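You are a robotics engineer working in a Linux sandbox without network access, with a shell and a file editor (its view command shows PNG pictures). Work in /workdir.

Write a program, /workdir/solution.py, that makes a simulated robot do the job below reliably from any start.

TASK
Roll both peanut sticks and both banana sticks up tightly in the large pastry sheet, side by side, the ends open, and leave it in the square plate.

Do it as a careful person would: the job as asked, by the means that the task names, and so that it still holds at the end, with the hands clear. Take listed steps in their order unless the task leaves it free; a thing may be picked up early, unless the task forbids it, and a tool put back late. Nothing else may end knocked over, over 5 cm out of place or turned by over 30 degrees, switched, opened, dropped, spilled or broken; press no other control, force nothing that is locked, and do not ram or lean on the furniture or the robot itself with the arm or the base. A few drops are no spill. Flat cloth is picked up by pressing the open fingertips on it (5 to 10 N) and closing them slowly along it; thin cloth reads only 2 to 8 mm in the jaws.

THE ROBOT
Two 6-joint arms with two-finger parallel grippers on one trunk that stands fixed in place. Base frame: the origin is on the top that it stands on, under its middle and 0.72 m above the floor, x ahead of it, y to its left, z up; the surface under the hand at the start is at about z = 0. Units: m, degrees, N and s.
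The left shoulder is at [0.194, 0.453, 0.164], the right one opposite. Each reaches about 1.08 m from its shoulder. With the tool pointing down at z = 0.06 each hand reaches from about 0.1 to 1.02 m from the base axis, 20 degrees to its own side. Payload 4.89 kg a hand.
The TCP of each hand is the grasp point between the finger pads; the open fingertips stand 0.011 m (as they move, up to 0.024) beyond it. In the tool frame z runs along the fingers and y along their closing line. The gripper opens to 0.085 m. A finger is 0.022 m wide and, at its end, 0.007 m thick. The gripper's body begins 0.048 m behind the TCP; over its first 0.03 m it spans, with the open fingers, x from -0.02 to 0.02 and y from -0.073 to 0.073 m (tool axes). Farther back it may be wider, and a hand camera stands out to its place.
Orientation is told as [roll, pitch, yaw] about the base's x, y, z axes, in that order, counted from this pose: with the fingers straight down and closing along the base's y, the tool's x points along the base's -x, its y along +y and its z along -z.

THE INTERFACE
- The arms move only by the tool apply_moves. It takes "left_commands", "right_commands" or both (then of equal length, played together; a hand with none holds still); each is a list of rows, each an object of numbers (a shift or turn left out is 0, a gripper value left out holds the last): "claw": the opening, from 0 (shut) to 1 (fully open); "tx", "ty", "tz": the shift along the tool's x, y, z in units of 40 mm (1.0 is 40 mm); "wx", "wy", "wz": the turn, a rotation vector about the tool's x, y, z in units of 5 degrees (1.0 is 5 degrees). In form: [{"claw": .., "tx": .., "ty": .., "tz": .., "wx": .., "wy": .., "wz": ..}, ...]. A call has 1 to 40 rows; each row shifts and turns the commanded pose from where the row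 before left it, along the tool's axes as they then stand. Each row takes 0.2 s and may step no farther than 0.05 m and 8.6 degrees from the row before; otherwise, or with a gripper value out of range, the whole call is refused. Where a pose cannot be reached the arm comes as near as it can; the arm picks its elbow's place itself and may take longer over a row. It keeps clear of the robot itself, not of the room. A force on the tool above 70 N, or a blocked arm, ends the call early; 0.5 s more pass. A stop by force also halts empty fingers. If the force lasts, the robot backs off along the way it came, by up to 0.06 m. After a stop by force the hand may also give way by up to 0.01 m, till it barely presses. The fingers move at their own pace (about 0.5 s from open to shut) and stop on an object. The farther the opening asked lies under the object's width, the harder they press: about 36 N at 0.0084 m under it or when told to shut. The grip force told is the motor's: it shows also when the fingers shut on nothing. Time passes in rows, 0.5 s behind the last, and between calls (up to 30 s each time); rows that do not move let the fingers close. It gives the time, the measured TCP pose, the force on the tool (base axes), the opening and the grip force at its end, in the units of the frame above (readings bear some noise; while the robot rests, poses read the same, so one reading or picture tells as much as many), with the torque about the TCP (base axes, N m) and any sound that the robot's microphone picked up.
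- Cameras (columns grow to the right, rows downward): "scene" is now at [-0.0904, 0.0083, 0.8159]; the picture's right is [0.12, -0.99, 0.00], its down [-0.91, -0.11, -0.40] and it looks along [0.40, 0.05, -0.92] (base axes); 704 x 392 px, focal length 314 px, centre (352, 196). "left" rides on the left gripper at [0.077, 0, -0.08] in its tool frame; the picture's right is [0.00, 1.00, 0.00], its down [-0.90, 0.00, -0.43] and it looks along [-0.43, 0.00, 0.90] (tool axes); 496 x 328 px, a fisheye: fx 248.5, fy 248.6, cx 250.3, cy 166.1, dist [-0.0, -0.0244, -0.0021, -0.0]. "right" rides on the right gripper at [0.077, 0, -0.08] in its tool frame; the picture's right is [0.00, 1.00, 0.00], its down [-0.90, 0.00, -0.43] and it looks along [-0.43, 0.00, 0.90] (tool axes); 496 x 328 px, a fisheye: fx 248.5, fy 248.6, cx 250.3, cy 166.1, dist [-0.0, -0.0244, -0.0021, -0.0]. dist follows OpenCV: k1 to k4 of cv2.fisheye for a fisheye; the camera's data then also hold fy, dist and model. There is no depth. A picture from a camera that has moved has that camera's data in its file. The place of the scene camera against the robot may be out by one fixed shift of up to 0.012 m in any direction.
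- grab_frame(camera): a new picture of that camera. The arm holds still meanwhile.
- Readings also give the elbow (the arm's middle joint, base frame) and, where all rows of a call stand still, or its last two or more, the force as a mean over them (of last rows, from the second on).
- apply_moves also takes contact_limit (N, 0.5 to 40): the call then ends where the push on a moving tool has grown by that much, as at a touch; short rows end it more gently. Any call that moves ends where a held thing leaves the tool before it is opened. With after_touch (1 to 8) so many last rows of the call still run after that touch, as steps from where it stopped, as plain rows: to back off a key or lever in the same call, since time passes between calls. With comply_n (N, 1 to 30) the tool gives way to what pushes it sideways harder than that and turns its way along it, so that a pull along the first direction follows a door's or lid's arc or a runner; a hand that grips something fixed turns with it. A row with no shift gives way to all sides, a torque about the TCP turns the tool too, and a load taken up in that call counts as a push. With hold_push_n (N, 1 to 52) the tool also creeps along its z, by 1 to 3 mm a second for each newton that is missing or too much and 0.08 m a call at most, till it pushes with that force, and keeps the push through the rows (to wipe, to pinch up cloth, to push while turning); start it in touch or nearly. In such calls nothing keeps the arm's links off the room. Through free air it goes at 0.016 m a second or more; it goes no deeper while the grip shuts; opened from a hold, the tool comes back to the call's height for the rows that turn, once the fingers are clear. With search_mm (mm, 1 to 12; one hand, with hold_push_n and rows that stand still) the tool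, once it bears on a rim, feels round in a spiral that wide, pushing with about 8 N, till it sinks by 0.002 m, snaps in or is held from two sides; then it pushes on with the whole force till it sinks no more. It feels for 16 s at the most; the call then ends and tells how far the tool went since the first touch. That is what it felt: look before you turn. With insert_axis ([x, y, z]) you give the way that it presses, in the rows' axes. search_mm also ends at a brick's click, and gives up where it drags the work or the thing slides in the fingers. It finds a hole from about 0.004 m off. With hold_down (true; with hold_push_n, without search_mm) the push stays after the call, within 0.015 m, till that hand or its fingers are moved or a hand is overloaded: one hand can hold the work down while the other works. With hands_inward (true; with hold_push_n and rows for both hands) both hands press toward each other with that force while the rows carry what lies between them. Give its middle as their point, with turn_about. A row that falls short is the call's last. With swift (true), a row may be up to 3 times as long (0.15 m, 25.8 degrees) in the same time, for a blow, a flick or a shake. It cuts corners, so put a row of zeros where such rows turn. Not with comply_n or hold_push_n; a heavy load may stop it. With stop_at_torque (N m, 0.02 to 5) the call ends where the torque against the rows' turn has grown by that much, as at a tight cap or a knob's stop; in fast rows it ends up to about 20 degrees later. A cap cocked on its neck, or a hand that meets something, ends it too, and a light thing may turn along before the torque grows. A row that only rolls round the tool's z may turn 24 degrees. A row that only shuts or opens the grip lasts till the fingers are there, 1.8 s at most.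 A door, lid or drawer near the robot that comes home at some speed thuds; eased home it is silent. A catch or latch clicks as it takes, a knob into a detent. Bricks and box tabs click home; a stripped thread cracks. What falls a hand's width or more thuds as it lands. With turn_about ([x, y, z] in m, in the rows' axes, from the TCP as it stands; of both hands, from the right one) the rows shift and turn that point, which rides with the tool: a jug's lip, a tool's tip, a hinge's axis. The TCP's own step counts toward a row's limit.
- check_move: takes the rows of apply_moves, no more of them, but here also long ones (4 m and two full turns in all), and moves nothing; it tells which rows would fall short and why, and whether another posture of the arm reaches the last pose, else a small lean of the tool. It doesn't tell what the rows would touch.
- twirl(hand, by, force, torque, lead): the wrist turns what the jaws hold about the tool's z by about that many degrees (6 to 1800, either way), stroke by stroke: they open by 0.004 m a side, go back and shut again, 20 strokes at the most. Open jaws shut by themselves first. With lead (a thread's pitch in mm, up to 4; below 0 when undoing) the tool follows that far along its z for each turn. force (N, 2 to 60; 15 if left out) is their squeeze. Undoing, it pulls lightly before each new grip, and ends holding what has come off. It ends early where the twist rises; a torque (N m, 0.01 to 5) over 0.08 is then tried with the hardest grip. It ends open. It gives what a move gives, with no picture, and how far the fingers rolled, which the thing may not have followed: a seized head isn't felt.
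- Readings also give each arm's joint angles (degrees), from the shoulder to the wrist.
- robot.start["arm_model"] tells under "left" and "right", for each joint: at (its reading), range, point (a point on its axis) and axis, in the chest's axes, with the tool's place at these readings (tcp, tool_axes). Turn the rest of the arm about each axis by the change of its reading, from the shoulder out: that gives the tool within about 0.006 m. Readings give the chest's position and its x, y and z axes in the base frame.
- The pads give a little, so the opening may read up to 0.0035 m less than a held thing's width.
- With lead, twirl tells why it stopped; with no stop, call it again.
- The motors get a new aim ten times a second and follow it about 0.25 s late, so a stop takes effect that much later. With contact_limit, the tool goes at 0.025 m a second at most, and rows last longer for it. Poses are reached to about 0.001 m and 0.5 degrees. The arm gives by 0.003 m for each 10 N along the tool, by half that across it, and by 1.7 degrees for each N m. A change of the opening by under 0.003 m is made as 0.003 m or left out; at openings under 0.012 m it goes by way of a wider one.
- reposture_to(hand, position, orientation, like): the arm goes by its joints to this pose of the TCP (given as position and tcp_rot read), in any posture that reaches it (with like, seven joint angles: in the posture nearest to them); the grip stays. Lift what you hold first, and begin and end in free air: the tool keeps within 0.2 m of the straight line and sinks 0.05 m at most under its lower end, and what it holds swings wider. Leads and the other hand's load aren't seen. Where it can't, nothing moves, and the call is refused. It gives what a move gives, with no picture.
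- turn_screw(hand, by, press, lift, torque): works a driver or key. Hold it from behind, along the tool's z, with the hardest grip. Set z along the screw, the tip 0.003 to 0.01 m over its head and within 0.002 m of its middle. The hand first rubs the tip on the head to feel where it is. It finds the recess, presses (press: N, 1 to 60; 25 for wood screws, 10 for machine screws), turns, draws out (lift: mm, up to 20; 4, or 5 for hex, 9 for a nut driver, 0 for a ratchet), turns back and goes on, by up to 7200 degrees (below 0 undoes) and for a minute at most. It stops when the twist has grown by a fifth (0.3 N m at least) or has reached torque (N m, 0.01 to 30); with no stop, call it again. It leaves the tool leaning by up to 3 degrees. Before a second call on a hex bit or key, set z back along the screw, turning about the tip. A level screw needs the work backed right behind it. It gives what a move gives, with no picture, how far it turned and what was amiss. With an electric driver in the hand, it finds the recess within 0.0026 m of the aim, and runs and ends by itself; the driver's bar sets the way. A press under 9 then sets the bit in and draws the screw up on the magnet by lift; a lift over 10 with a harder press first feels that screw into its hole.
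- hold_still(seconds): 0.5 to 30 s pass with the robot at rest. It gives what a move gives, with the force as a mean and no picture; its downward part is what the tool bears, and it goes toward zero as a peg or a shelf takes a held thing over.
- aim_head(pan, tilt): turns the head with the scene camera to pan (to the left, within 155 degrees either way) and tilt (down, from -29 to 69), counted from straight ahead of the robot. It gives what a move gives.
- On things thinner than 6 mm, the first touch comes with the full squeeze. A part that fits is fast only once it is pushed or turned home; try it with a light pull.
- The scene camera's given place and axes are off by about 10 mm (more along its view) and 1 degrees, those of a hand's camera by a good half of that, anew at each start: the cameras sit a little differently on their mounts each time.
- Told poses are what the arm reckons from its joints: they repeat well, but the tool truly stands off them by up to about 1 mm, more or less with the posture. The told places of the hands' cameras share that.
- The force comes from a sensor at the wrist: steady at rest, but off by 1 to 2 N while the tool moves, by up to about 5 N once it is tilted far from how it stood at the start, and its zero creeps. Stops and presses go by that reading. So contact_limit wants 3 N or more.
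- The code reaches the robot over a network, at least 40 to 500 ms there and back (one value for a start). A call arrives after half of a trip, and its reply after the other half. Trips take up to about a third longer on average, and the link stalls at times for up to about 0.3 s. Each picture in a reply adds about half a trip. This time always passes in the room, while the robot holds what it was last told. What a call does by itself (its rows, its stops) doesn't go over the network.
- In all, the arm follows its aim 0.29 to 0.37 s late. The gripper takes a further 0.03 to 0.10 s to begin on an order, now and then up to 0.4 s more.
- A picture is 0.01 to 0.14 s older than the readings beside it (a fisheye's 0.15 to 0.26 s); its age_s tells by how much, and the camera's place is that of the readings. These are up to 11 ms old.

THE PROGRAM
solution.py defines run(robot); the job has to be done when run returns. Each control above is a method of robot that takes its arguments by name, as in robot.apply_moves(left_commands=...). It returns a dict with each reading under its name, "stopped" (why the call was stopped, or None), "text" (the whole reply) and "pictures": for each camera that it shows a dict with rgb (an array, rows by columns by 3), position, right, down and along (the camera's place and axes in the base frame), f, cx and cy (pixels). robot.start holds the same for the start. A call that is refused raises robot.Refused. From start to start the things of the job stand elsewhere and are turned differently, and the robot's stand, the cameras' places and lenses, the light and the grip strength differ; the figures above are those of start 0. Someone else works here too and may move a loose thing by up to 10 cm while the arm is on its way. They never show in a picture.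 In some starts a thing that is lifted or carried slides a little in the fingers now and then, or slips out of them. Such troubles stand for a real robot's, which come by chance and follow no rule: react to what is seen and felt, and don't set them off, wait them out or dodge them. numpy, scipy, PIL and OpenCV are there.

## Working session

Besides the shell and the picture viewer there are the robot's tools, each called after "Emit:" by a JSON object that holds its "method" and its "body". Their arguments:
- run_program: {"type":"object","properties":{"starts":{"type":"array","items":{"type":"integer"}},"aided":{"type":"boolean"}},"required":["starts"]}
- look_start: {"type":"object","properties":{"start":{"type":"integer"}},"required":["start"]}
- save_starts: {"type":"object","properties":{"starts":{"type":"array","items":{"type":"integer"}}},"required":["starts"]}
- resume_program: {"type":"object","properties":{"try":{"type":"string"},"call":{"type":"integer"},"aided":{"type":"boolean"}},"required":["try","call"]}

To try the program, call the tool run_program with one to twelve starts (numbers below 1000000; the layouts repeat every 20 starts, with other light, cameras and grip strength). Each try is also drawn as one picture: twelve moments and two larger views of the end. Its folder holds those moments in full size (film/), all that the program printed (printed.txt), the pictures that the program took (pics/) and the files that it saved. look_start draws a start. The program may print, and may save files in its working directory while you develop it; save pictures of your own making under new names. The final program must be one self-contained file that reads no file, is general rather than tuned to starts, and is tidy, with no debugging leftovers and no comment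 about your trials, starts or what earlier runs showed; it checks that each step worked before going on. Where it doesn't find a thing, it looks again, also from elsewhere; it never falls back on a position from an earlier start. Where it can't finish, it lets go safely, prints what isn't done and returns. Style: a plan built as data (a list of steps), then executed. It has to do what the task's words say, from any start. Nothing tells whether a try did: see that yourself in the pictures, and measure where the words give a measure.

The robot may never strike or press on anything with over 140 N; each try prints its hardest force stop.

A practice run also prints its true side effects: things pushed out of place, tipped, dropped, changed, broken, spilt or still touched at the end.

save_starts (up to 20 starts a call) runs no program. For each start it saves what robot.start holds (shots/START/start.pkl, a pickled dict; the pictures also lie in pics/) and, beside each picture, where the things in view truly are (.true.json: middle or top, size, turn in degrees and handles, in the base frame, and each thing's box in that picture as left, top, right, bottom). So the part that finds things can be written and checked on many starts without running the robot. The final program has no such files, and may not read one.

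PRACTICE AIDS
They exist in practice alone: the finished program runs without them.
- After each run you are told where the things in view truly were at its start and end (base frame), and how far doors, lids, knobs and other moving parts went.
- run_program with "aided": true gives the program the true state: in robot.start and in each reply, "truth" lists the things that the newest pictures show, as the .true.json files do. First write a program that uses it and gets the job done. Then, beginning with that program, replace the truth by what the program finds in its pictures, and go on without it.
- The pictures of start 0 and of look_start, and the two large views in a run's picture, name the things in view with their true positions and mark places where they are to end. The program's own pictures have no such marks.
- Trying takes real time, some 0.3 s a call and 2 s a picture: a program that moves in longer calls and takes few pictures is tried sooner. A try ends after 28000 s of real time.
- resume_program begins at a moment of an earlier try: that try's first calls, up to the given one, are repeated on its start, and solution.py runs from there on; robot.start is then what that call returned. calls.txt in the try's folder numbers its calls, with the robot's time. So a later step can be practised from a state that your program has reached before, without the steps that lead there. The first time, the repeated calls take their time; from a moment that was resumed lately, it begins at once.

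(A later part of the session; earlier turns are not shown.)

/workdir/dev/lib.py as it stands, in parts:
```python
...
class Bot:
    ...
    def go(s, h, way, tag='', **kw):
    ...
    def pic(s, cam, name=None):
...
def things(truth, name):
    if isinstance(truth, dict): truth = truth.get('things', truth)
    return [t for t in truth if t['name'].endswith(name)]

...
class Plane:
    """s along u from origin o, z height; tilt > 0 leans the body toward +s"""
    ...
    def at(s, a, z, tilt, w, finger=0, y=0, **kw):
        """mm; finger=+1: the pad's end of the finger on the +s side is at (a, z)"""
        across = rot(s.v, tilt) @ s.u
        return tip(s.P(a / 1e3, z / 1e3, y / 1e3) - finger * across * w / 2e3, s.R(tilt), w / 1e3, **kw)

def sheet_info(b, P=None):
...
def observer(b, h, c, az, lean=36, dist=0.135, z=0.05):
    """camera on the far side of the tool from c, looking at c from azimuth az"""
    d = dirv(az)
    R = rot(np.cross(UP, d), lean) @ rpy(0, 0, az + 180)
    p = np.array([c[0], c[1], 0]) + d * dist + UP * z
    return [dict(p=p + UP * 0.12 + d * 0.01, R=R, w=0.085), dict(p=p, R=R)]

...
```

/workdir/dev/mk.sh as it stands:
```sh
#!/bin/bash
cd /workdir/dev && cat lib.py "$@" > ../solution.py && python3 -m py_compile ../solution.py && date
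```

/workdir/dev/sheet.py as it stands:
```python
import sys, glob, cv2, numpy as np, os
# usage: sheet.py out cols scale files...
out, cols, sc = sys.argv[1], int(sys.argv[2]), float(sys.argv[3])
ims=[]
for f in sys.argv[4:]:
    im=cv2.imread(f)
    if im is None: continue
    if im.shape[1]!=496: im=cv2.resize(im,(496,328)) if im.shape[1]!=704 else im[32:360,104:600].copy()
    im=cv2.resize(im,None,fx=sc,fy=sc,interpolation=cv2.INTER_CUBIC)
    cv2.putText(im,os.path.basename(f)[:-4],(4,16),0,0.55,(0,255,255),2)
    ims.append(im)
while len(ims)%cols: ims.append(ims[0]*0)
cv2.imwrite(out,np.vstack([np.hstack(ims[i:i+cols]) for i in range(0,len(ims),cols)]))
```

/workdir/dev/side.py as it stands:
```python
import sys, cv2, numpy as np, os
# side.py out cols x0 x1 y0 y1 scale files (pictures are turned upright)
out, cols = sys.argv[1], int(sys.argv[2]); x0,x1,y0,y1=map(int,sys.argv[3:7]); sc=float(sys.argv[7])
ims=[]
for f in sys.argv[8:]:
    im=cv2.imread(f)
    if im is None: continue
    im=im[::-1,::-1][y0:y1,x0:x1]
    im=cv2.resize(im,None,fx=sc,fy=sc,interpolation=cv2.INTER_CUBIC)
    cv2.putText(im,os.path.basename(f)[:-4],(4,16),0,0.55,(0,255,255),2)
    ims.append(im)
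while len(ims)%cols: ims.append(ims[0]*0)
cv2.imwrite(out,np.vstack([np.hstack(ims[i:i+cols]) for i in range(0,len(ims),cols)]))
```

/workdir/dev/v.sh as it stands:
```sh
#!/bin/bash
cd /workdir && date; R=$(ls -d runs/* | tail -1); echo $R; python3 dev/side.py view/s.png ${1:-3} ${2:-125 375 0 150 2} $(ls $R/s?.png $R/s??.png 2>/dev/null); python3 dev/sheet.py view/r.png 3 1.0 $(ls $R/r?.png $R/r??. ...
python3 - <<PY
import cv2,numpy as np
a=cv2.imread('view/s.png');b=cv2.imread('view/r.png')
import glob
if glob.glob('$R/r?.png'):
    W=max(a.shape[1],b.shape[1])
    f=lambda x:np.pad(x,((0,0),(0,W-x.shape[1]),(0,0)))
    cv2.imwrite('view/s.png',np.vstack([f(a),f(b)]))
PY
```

View /workdir/view/s.png

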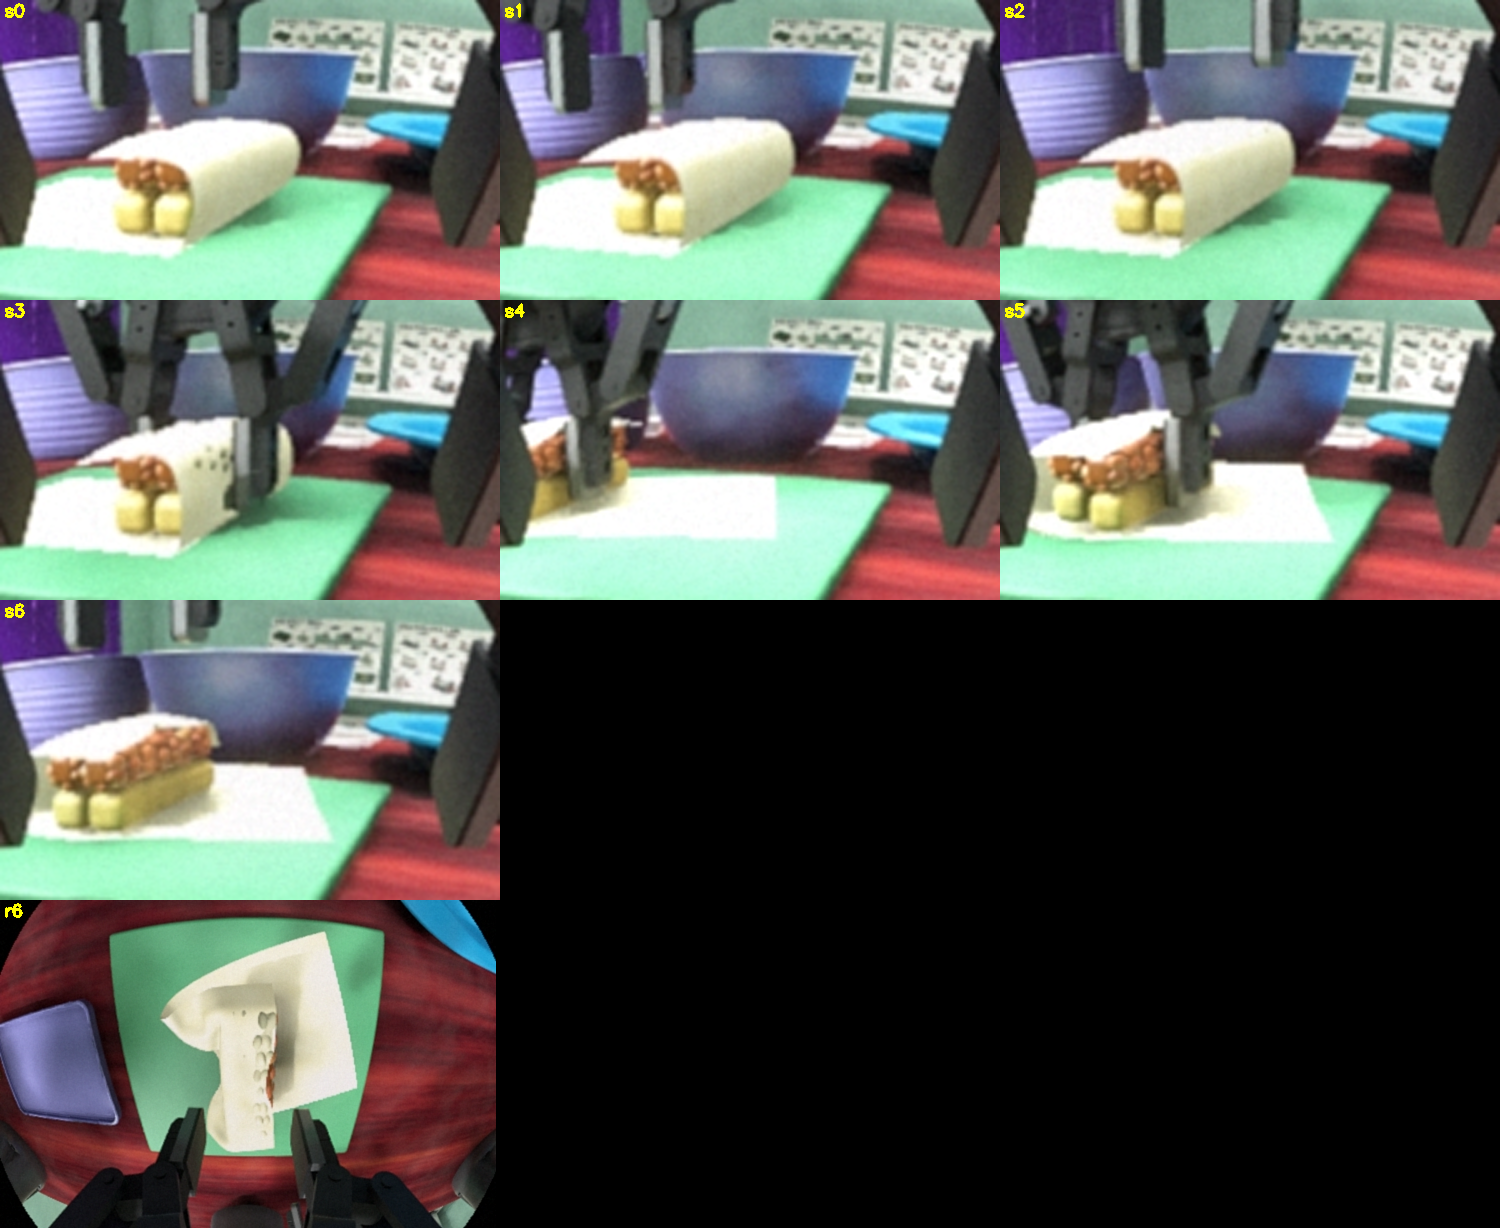

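```bash
cd /workdir/dev; sed -n 35,41p ../runs/018_start3/calls.txt; cat > e18.py <<'EOF'
def run(robot):
    b = Bot(robot)
    P = Plane([0.2505, -0.116], 90, cam=90)
    def look(n):
        b.pic('right', 's' + n); sheet_info(b, P)
    b.go('left', [P.at(83, 54, 0, 46, n=2), P.at(83, 12, 0, 46, step=0.012), P.at(85.5, 12, 0, 38, n=2), P.at(85.5 + 27, 12, 0, 38, step=0.005)], 'push')
    look('0')
    b.go('left', [P.at(111, 12, 0, 42, n=1), P.at(111, 60, 0, 42, step=0.016)], 'up')
    b.go('right', observer(b, 'right', [0.25, 0.045], 215, dist=0.16)[1:], 'observer')
    b.pic('left', 'r0'); sheet_info(b, P)
    C = np.array(things(b.seen, 'sheet')[0]['own_corners'])
    eB = C[2:].mean(0)
    Q = Plane(eB, -90, cam=-90)
    w = 40
    b.go('left', [Q.at(-3, 40, -10, w, -1), Q.at(-3, 12, -10, w, -1, step=0.015), Q.at(-3, 4.5, -10, w, -1, n=2)], 'down')
    look('1'); b.pic('left', 'r1')
    b.go('left', [Q.at(2.3, 4.5, -10, w, -1, n=2), Q.at(3, 8.5, -11, w, -1, n=1), Q.at(4.5, 12.5, -12, w, -1, n=1)], 'scoop')
    look('2')
    b.go('left', [Q.at(7, 16, -13, w, -1, n=1), Q.at(10.5, 19, -14, w, -1, n=1)], 'scoop')
    look('3'); b.pic('left', 'r3')
    b.go('left', [Q.at(11, 19.5, -14, x, -1, n=1) for x in (32, 24, 17, 11, 5, 0, 0)], 'shut')
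    look('4'); b.pic('left', 'r4')
EOF
./mk.sh e18.py
```

```text
35 68.8 s grab_frame
36 69.0 s grab_frame
37 71.2 s apply_moves
38 71.3 s grab_frame
39 73.5 s apply_moves
40 73.6 s grab_frame
41 76.3 s apply_moves
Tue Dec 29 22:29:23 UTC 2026
```

Emit:
{"method": "resume_program", "body": {"try": "runs/018_start3", "call": 38, "aided": true}}

```text
start 3: the program ran to its end; ended at 86 s after 16 calls; force stops 0; side effects: none; picture: runs/019_start3/film.png
truly, at the start (base frame, m): plate top [0.48, -0.201, 0.004], turned 90.0 degrees; large pastry sheet middle [0.25, 0.001, 0.008], its own corners [[0.15, 0.062, 0.008], [0.152, -0.063, 0.008], [0.35, -0.06, 0.008], [0.348, 0.065, 0.008]], 100% lying open; peanut stick middle [0.235, 0.275, 0.012], turned 3.0 degrees; peanut stick middle [0.237, 0.234, 0.012], turned 3.0 degrees; banana stick middle [0.24, 0.193, 0.012], turned 3.0 degrees; banana stick middle [0.242, 0.152, 0.012], turned 3.0 degrees; wide bowl middle [0.462, 0.023, 0.041], turned 90.0 degrees; peanut roll middle [0.538, -0.141, 0.011], turned 126.0 degrees; pastry wrapper middle [0.483, 0.01, 0.011], its own corners [[0.51, -0.009, 0.022], [0.496, 0.035, 0.009], [0.455, 0.027, 0.008], [0.466, -0.011, 0.01]], 100% lying open; peanut roll middle [0.53, -0.147, 0.009], turned 123.0 degrees; pastry wrapper middle [0.475, -0.001, 0.008], its own corners [[0.499, -0.017, 0.019], [0.501, 0.021, 0.006], [0.445, 0.015, 0.005], [0.454, -0.022, 0.01]], 100% lying open; pastry wrapper middle [0.48, 0.016, 0.009], its own corners [[0.514, -0.002, 0.023], [0.493, 0.041, 0.008], [0.448, 0.034, 0.006], [0.462, -0.008, 0.008]], 100% lying open; peanut roll middle [0.521, -0.154, 0.009], turned 123.0 degrees; pastry wrapper middle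 [0.498, 0.038, 0.01], its own corners [[0.517, 0.018, 0.02], [0.508, 0.061, 0.027], [0.481, 0.057, 0.004], [0.481, 0.012, 0.004]], 93% lying open; pastry wrapper middle [0.484, 0.023, 0.008], its own corners [[0.517, 0.007, 0.022], [0.499, 0.046, 0.011], [0.452, 0.038, 0.006], [0.464, -0.001, 0.008]], 100% lying open; peanut roll middle [0.619, 0.031, 0.009], turned 106.0 degrees
truly, at the end (base frame, m): plate top [0.48, -0.201, 0.004], turned 90.0 degrees; large pastry sheet middle [0.251, 0.002, 0.018], its own corners [[0.191, 0.009, 0.038], [0.312, 0.005, 0.038], [0.314, 0.076, 0.008], [0.189, 0.076, 0.008]], 63% lying open; peanut stick middle [0.252, -0.002, 0.033], turned -1.0 degrees; peanut stick middle [0.253, -0.019, 0.033], turned -1.0 degrees; banana stick middle [0.25, -0.002, 0.017], turned -1.0 degrees; banana stick middle [0.25, -0.019, 0.017], turned -1.0 degrees; rolling board middle [0.251, -0.005, 0.004], turned -89.0 degrees; filling tray middle [0.239, 0.213, 0.006], turned -87.0 degrees; wide bowl middle [0.462, 0.023, 0.041], turned 90.0 degrees; pastry wrapper middle [0.462, 0.014, 0.01], its own corners [[0.491, 0.004, 0.012], [0.475, 0.04, 0.008], [0.436, 0.027, 0.006], [0.453, -0.016, 0.01]], 100% lying open; pastry wrapper middle [0.469, 0.016, 0.01], its own corners [[0.505, 0.012, 0.014], [0.477, 0.047, 0.006], [0.435, 0.021, 0.006], [0.457, -0.016, 0.01]], 100% lying open; pastry wrapper middle [0.466, 0.003, 0.009], its own corners [[0.494, -0.014, 0.015], [0.487, 0.025, 0.008], [0.439, 0.019, 0.005], [0.443, -0.019, 0.01]], 100% lying open; pastry wrapper middle [0.481, 0.027, 0.007], its own corners [[0.516, 0.016, 0.02], [0.495, 0.056, 0.012], [0.445, 0.035, 0.005], [0.463, 0.0, 0.008]], 100% lying open; ribbed bowl middle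 [0.47, 0.179, 0.041], turned 90.0 degrees; pastry wrapper middle [0.484, 0.023, 0.008], its own corners [[0.517, 0.007, 0.022], [0.499, 0.046, 0.011], [0.452, 0.038, 0.006], [0.464, -0.001, 0.008]], 100% lying open; pastry wrapper middle [0.483, 0.01, 0.011], its own corners [[0.51, -0.009, 0.022], [0.496, 0.035, 0.009], [0.455, 0.027, 0.008], [0.466, -0.011, 0.01]], 100% lying open
[1] push left rows=14 t=74.9 real=30.8 p=[ 0.2509 -0.0037  0.0344] err=[ 0.4 -0.2 -0.5] rot=[0.0, 0.0, 179.7] F=[-0.3, -1.0, 0.7] T=[0.06, -0.03, -0.01] w=0.0381 gf=0.0 
    sheet [[131, 60, 38], [128, -61, 38], [198, -62, 8], [198, 63, 8]] top 0.047 open 0.61
     [('p', 119, -1, 33, 0.0, 0), ('b', 119, 2, 17, 0.0, 0), ('b', 103, 1, 17, 0.0, 1)]
[3] up left rows=4 t=76.5 real=15.9 p=[ 0.2509 -0.0047  0.082 ] err=[ 0.4  0.3 -0.3] rot=[0.0, 0.0, 179.7] F=[0.3, 0.2, 0.3] T=[-0.04, 0.02, -0.02] w=0.0422 gf=0.0 
[4] observer right rows=2 t=77.7 real=1.3 p=[ 0.1192 -0.0464  0.0498] err=[ 0.3  0.4 -0.2] rot=[-0.3, -36.4, 35.3] F=[-1.3, 1.1, 2.0] T=[-0.13, -0.02, -0.1] w=0.0851 gf=0.0 
    sheet [[131, 60, 38], [128, -61, 38], [198, -62, 8], [198, 63, 8]] top 0.047 open 0.62
     [('p', 119, -1, 33, 0.0, 0), ('b', 119, 2, 17, -1.0, 0), ('b', 103, 1, 17, -1.0, 0)]
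[6] down left rows=6 t=79.8 real=9.7 p=[0.2508 0.0703 0.0339] err=[0.3 1.1 3.7] rot=[9.4, -0.1, 179.6] F=[-2.4, 2.8, 13.0] T=[0.42, 0.06, 0.01] w=0.0396 gf=2.2 
    sheet [[131, 60, 38], [127, -61, 38], [198, -62, 8], [198, 63, 8]] top 0.047 open 0.62
     [('p', 119, -1, 33, -1.0, 0), ('p', 103, -1, 33, -1.0, 0), ('b', 119, 2, 17, -1.0, 0), ('b', 103, 1, 17, -1.0, 0)]
[9] scoop left rows=4 t=81.6 real=13.2 p=[0.2501 0.0625 0.0386] err=[-0.4 -0.1 -0.2] rot=[11.9, -0.1, 179.7] F=[0.0, -0.6, 0.0] T=[0.08, 0.03, -0.02] w=0.0392 gf=0.1 
    sheet [[125, 60, 38], [121, -61, 38], [192, -63, 8], [192, 62, 8]] top 0.047 open 0.63
     [('p', 114, -1, 33, -1.0, 0), ('p', 97, -2, 33, -1.0, 0), ('b', 114, 1, 17, -1.0, 0), ('b', 97, 1, 17, -1.0, 0)]
[11] scoop left rows=2 t=82.9 real=4.3 p=[0.2507 0.0573 0.0459] err=[ 0.2 -0.3  0.1] rot=[14.0, 0.1, 179.7] F=[0.3, -0.7, -0.6] T=[0.08, 0.06, -0.01] w=0.0392 gf=0.1 
    sheet [[125, 60, 38], [121, -61, 38], [192, -63, 8], [192, 62, 8]] top 0.047 open 0.63
     [('p', 114, -1, 33, -1.0, 0), ('p', 97, -2, 33, -1.0, 0), ('b', 114, 1, 17, -1.0, 0), ('b', 97, 1, 17, -1.0, 0)]
[14] shut left rows=7 t=85.3 real=2.3 p=[0.2509 0.0771 0.0428] err=[ 0.4  0.2 -0.4] rot=[14.1, 0.1, 179.7] F=[0.3, -1.0, 0.4] T=[0.15, 0.04, 0.0] w=0.0 gf=31.3 
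    sheet [[125, 60, 38], [121, -61, 38], [192, -63, 8], [192, 62, 8]] top 0.047 open 0.63
     [('p', 114, -1, 33, -1.0, 0), ('p', 97, -2, 33, -1.0, 0), ('b', 114, 1, 17, -1.0, 0), ('b', 97, 1, 17, -1.0, 0)]
```

```bash
cd /workdir; dev/v.sh 3 "150 350 10 130 2.5"; R=$(ls -d runs/* | tail -1); tail -1 $R/calls.txt; head -12 $R/printed.txt | cut -c1-200
```

```text
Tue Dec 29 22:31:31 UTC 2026
runs/019_start3
54 85.6 s grab_frame
[1] push left rows=14 t=74.9 real=30.8 p=[ 0.2509 -0.0037  0.0344] err=[ 0.4 -0.2 -0.5] rot=[0.0, 0.0, 179.7] F=[-0.3, -1.0, 0.7] T=[0.06, -0.03, -0.01] w=0.0381 gf=0.0 
    sheet [[131, 60, 38], [128, -61, 38], [198, -62, 8], [198, 63, 8]] top 0.047 open 0.61
     [('p', 119, -1, 33, 0.0, 0), ('b', 119, 2, 17, 0.0, 0), ('b', 103, 1, 17, 0.0, 1)]
[3] up left rows=4 t=76.5 real=15.9 p=[ 0.2509 -0.0047  0.082 ] err=[ 0.4  0.3 -0.3] rot=[0.0, 0.0, 179.7] F=[0.3, 0.2, 0.3] T=[-0.04, 0.02, -0.02] w=0.0422 gf=0.0 
[4] observer right rows=2 t=77.7 real=1.3 p=[ 0.1192 -0.0464  0.0498] err=[ 0.3  0.4 -0.2] rot=[-0.3, -36.4, 35.3] F=[-1.3, 1.1, 2.0] T=[-0.13, -0.02, -0.1] w=0.0851 gf=0.0 
    sheet [[131, 60, 38], [128, -61, 38], [198, -62, 8], [198, 63, 8]] top 0.047 open 0.62
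     [('p', 119, -1, 33, 0.0, 0), ('b', 119, 2, 17, -1.0, 0), ('b', 103, 1, 17, -1.0, 0)]
[6] down left rows=6 t=79.8 real=9.7 p=[0.2508 0.0703 0.0339] err=[0.3 1.1 3.7] rot=[9.4, -0.1, 179.6] F=[-2.4, 2.8, 13.0] T=[0.42, 0.06, 0.01] w=0.0396 gf=2.2 
    sheet [[131, 60, 38], [127, -61, 38], [198, -62, 8], [198, 63, 8]] top 0.047 open 0.62
     [('p', 119, -1, 33, -1.0, 0), ('p', 103, -1, 33, -1.0, 0), ('b', 119, 2, 17, -1.0, 0), ('b', 103, 1, 17, -1.0, 0)]
[9] scoop left rows=4 t=81.6 real=13.2 p=[0.2501 0.0625 0.0386] err=[-0.4 -0.1 -0.2] rot=[11.9, -0.1, 179.7] F=[0.0, -0.6, 0.0] T=[0.08, 0.03, -0.02] w=0.0392 gf=0.1 
    sheet [[125, 60, 38], [121, -61, 38], [192, -63, 8], [192, 62, 8]] top 0.047 open 0.63
```

View /workdir/view/s.png

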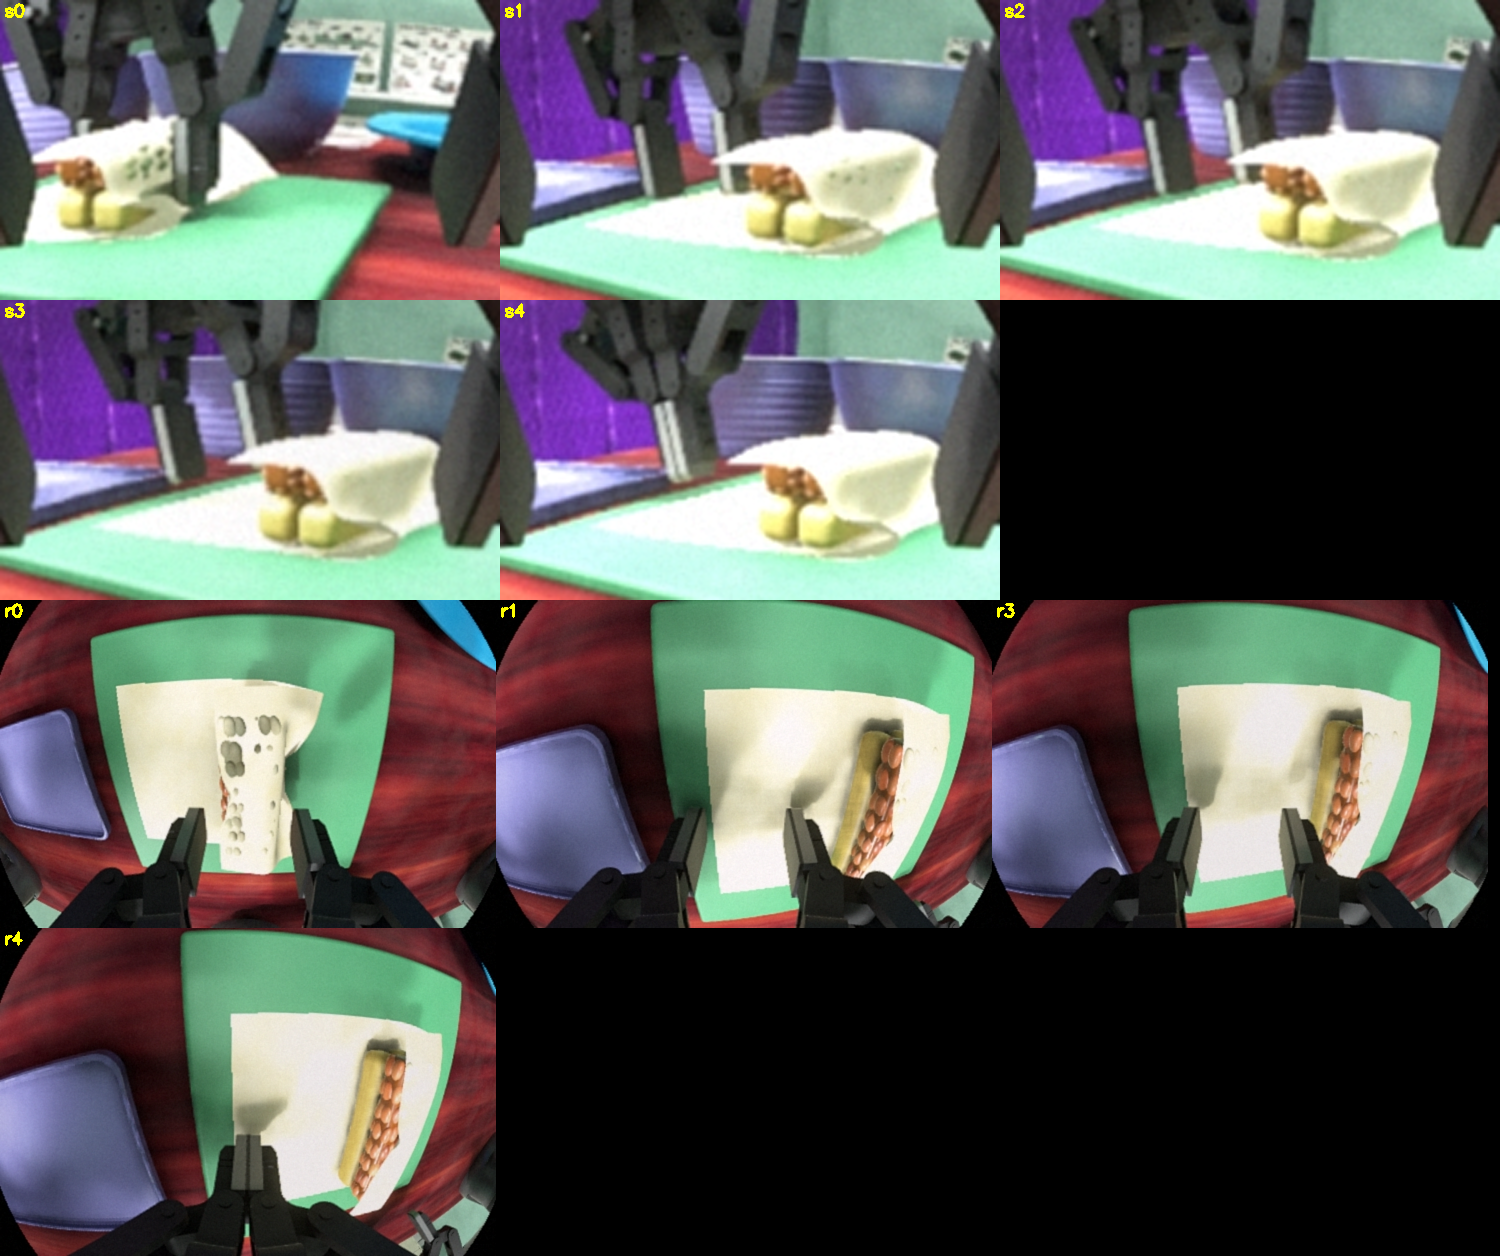

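```bash
cd /workdir; ls; ls dev runs; cat dev/lib.py; cat dev/stk.py; cat dev/mk.sh dev/v.sh
```

```text
__pycache__
dev
pics
runs
shots
solution.py
start0
view
dev:
e1.py
e10.py
e11.py
e12.py
e13.py
e14.py
e15.py
e16.py
e17.py
e18.py
e2.py
e3.py
e4.py
e5.py
e6.py
e7.py
e8.py
e9.py
lib.py
mk.sh
sheet.py
side.py
stk.py
v.sh

runs:
002_start1
003_start3
004_start3
005_start3
006_start3
007_start3
008_start3
009_start3
010_start3
011_start3
012_start3
013_start3
014_start3
015_start3
016_start3
017_start3
018_start3
019_start3
import time, json, pickle
import numpy as np
import cv2
from scipy.spatial.transform import Rotation as Rot

R0 = np.diag([-1.0, 1.0, -1.0])
UP = np.array([0, 0, 1.0])

def rpy(r=0, p=0, y=0):
    return Rot.from_euler('xyz', [r, p, y], degrees=True).as_matrix() @ R0

def rot(axis, deg):
    a = np.asarray(axis, float)
    return Rot.from_rotvec(a / np.linalg.norm(a) * np.radians(deg)).as_matrix()

def unit(v):
    v = np.asarray(v, float)
    return v / np.linalg.norm(v)

class Bot:
    def __init__(s, robot):
        s.r = robot
        s.last = robot.start
        s.cmd = {}
        s.truth = {}
        for h in ('left', 'right'):
            s.sync(h)
        s.n = 0
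    def pose(s, h):
        return np.array(s.last[h + '_position'], float), rpy(*s.last[h + '_tcp_rot'])
    def sync(s, h):
        s.cmd[h] = s.pose(h)
    def rows(s, h, way, start=None):
        """way: list of dicts p,R,w,step,deg,n"""
        p0, Ra = start or s.cmd[h]
        out = []
        for w in way:
            p1 = np.array(w.get('p', p0), float); Rb = w.get('R', Ra)
            rv = Rot.from_matrix(Ra.T @ Rb).as_rotvec()
            n = w.get('n') or max(1, int(np.ceil(max(np.linalg.norm(p1 - p0) / w.get('step', 0.04), np.degrees(np.linalg.norm(rv)) / w.get('deg', 8.0)) - 1e-6)))
            Rc = Ra
            for i in range(n):
                t = Rc.T @ (p1 - p0) / n / 0.04
                a = np.degrees(rv) / n / 5
                row = dict(tx=t[0], ty=t[1], tz=t[2], wx=a[0], wy=a[1], wz=a[2])
                if 'w' in w:
                    ww = w['w']
                    if 'w0' in w: ww = w['w0'] + (w['w'] - w['w0']) * (i + 1) / n
                    row['claw'] = min(1.0, max(0.0, ww / 0.085))
                out.append({k: float(v) for k, v in row.items()})
                Rc = Rc @ Rot.from_rotvec(rv / n).as_matrix()
            p0, Ra = p1, Rb
        return out, (p0, Ra)
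    def go(s, h, way, tag='', **kw):
        if isinstance(way, dict): way = [way]
        rows, end = s.rows(h, way)
        t0 = time.time()
        for i in range(0, len(rows), 40):
            s.last = s.r.apply_moves(**{h + '_commands': rows[i:i + 40]}, **kw)
            s.n += 1
            if s.last['stopped']: break
        if s.last['stopped'] or kw.get('hold_push_n') or kw.get('comply_n') or np.linalg.norm(s.last[h + '_contact_force']) < 2.5 and np.linalg.norm(s.pose(h)[0] - end[0]) > 0.0008: s.sync(h)
        else: s.cmd[h] = end
        p, R = s.pose(h)
        L = s.last
        if 'short' in L['text']:
            print('SHORT:', [l for l in L['text'].split('\n') if 'short' in l]); s.sync(h)
        print(f"[{s.n}] {tag} {h} rows={len(rows)} t={L['time_s']} real={time.time()-t0:.1f} p={np.round(p,4)} err={np.round((p-end[0])*1000,1)} rot={L[h+'_tcp_rot']} F={L[h+'_contact_force']} T={L[h+'_torque']} w={L[h+'_width']} gf={L[h+'_finger_force']} {L['stopped'] or ''}", flush=True)
        return s.last
    def go2(s, wl, wr, tag='', **kw):
        rl, el = s.rows('left', wl); rr, er = s.rows('right', wr)
        n = max(len(rl), len(rr))
        rl += [{'tx': 0.0}] * (n - len(rl)); rr += [{'tx': 0.0}] * (n - len(rr))
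        t0 = time.time()
        for i in range(0, n, 40):
            s.last = s.r.apply_moves(left_commands=rl[i:i + 40], right_commands=rr[i:i + 40], **kw)
            s.n += 1
            if s.last['stopped']: break
        L = s.last
        for h, e in (('left', el), ('right', er)):
            if s.last['stopped'] or kw.get('hold_push_n'): s.sync(h)
            else: s.cmd[h] = e
            p, R = s.pose(h)
            print(f"[{s.n}] {tag} {h} rows={n} t={L['time_s']} real={time.time()-t0:.1f} p={np.round(p,4)} err={np.round((p-e[0])*1000,1)} rot={L[h+'_tcp_rot']} F={L[h+'_contact_force']} w={L[h+'_width']} gf={L[h+'_finger_force']} stop={L['stopped']}", flush=True)
        return s.last
    def check(s, h, way, start=None):
        rows, end = s.rows(h, [dict(w, n=1) for w in way])
        r = s.r.check_move(**{h + '_commands': rows}); s.n += 1
        return r
    def pic(s, cam, name=None):
        t0 = time.time()
        r = s.r.grab_frame(camera=cam); s.n += 1
        p = r['pictures'][cam]
        s.seen = r.get('truth')
        if name:
            cv2.imwrite(name + '.png', p['rgb'][:, :, ::-1])
            pickle.dump((p, s.seen), open(name + '.pkl', 'wb'))
        return p

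def things(truth, name):
    if isinstance(truth, dict): truth = truth.get('things', truth)
    return [t for t in truth if t['name'].endswith(name)]

def show(truth):
    if not truth: return
    for t in things(truth, 'stick') + things(truth, 'sheet'):
        print('    ', {k: v for k, v in t.items() if k not in ('box', 'size')})

def ext(w):
    return np.sqrt(0.0571 ** 2 - (w / 2 - 0.005) ** 2) - 0.0325

def tip(p, R, w, **kw):
    """waypoint with the middle between the fingertips' ends at p"""
    return dict(p=np.asarray(p, float) - R[:, 2] * ext(w), R=R, w=w, **kw)

def shut(p, R, w0, w1, n):
    return [tip(p, R, w0 + (w1 - w0) * (i + 1) / n, n=1) for i in range(n)]

def dirv(yaw):
    return np.array([np.cos(np.radians(yaw)), np.sin(np.radians(yaw)), 0.0])

def leaning(p, yaw, lean, w, **kw):
    """tool leaning along dirv(yaw); the fingers' low corners at p"""
    R = rot(UP, yaw) @ rot([0, 1, 0], lean) @ R0
    return tip(np.asarray(p) + dirv(yaw) * 0.003 + R[:, 0] * 0.011, R, w, **kw)

def side_view(b, c, lean=36):
    Rl = rot([1, 0, 0], -lean) @ rpy(0, 0, -90)
    b.go('left', [dict(p=c + [0.03, 0.17, 0.16], R=rpy(0, 0, -90), w=0.085), dict(p=c + [0.0, 0.135, 0.045], R=Rl)], 'side')

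class Plane:
    """s along u from origin o, z height; tilt > 0 leans the body toward +s"""
    def __init__(s, o, yaw, cam=90):
        s.o = np.array([o[0], o[1], 0.0]); s.u = dirv(yaw); s.v = dirv(yaw + 90); s.yaw = yaw; s.cam = cam
    def R(s, tilt):
        return rot(s.v, tilt) @ rpy(0, 0, s.yaw + s.cam)
    def P(s, a, z, y=0):
        return s.o + s.u * a + s.v * y + UP * z
    def at(s, a, z, tilt, w, finger=0, y=0, **kw):
        """mm; finger=+1: the pad's end of the finger on the +s side is at (a, z)"""
        across = rot(s.v, tilt) @ s.u
        return tip(s.P(a / 1e3, z / 1e3, y / 1e3) - finger * across * w / 2e3, s.R(tilt), w / 1e3, **kw)

def sheet_info(b, P=None):
    for t in things(b.seen or [], 'sheet'):
        C = np.array(t['own_corners'])
        if P: C = np.c_[(C - P.o) @ P.u, (C - P.o) @ P.v, C[:, 2]]
        print('    sheet', np.round(C * 1000).astype(int).tolist(), 'top', t['top_z'], 'open', t['lies_open'])
    o = []
    for t in things(b.seen or [], 'stick'):
        c = np.array(t['centre'])
        if P: c = np.array([(c - P.o) @ P.u, (c - P.o) @ P.v, c[2]])
        o.append((t['name'][0], *np.round(c * 1000).astype(int).tolist(), t['yaw'], t['tilt']))
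    print('    ', o)

def observer(b, h, c, az, lean=36, dist=0.135, z=0.05):
    """camera on the far side of the tool from c, looking at c from azimuth az"""
    d = dirv(az)
    R = rot(np.cross(UP, d), lean) @ rpy(0, 0, az + 180)
    p = np.array([c[0], c[1], 0]) + d * dist + UP * z
    return [dict(p=p + UP * 0.12 + d * 0.01, R=R, w=0.085), dict(p=p, R=R)]

def reach(b, h, way, tag=''):
    r = b.check(h, way)
    t = r['text']
    print('CHECK', tag, 'ok' if 'every row is in reach' in t else t[:600].replace('\n', ' | '), flush=True)
    return 'every row is in reach' in t

def scoop(P, w=22, e=0.0):
    pts = [(2, 2.4, -20, 3), (2.5, 6, -23, 1), (3.5, 10, -27, 1), (7, 14, -31, 1), (11, 16, -35, 1)]
    return [P.at(e + s, z, t, w, -1, n=n) for s, z, t, n in pts] + [P.at(e + 12, 16, -35, x, -1, n=1) for x in (16, 10, 5, 0, 0)]
def stack2(b, T, q0, yaw, L=25):
    st = sorted(things(T, 'stick'), key=lambda t: t['centre'][1])
    for k, pair in enumerate((st[:2], st[2:])):
        m = np.mean([t['centre'] for t in pair], 0); m[2] = 0.0062
        ys = pair[0]['yaw']; g = (0.030, 0.031)[k]
        b.go('left', [leaning(m + [0.02, -0.02, 0.08], ys, L, 0.066), leaning(m + [0, 0, 0.03], ys, L, 0.066)], 'over')
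        b.go('left', [leaning(m, ys, L, 0.066, step=0.01)] + [leaning(m, ys, L, w, n=1) for w in np.linspace(0.062, 0.034, 7)] + [leaning(m, ys, L, g, n=3)], 'gather')
        q = q0.copy(); q[2] = 0.009 + 0.0022 + 0.016 * k + 0.0005
        b.go('left', [leaning(m + [0, 0, 0.05], ys, L, g, step=0.015), leaning(q + [0, 0, 0.03], yaw, L, g)], 'carry')
        b.go('left', [leaning(q, yaw, L, g, step=0.01), dict(n=1), leaning(q, yaw, L, 0.037, n=3), leaning(q + [0, 0, 0.05], yaw, L, 0.037, step=0.015)], 'place')

#!/bin/bash
cd /workdir/dev && cat lib.py "$@" > ../solution.py && python3 -m py_compile ../solution.py && date
#!/bin/bash
cd /workdir && date; R=$(ls -d runs/* | tail -1); echo $R; python3 dev/side.py view/s.png ${1:-3} ${2:-125 375 0 150 2} $(ls $R/s?.png $R/s??.png 2>/dev/null); python3 dev/sheet.py view/r.png 3 1.0 $(ls $R/r?.png $R/r??.png 2>/dev/null) 2>/dev/null
python3 - <<PY
import cv2,numpy as np
a=cv2.imread('view/s.png');b=cv2.imread('view/r.png')
import glob
if glob.glob('$R/r?.png'):
    W=max(a.shape[1],b.shape[1])
    f=lambda x:np.pad(x,((0,0),(0,W-x.shape[1]),(0,0)))
    cv2.imwrite('view/s.png',np.vstack([f(a),f(b)]))
PY
```

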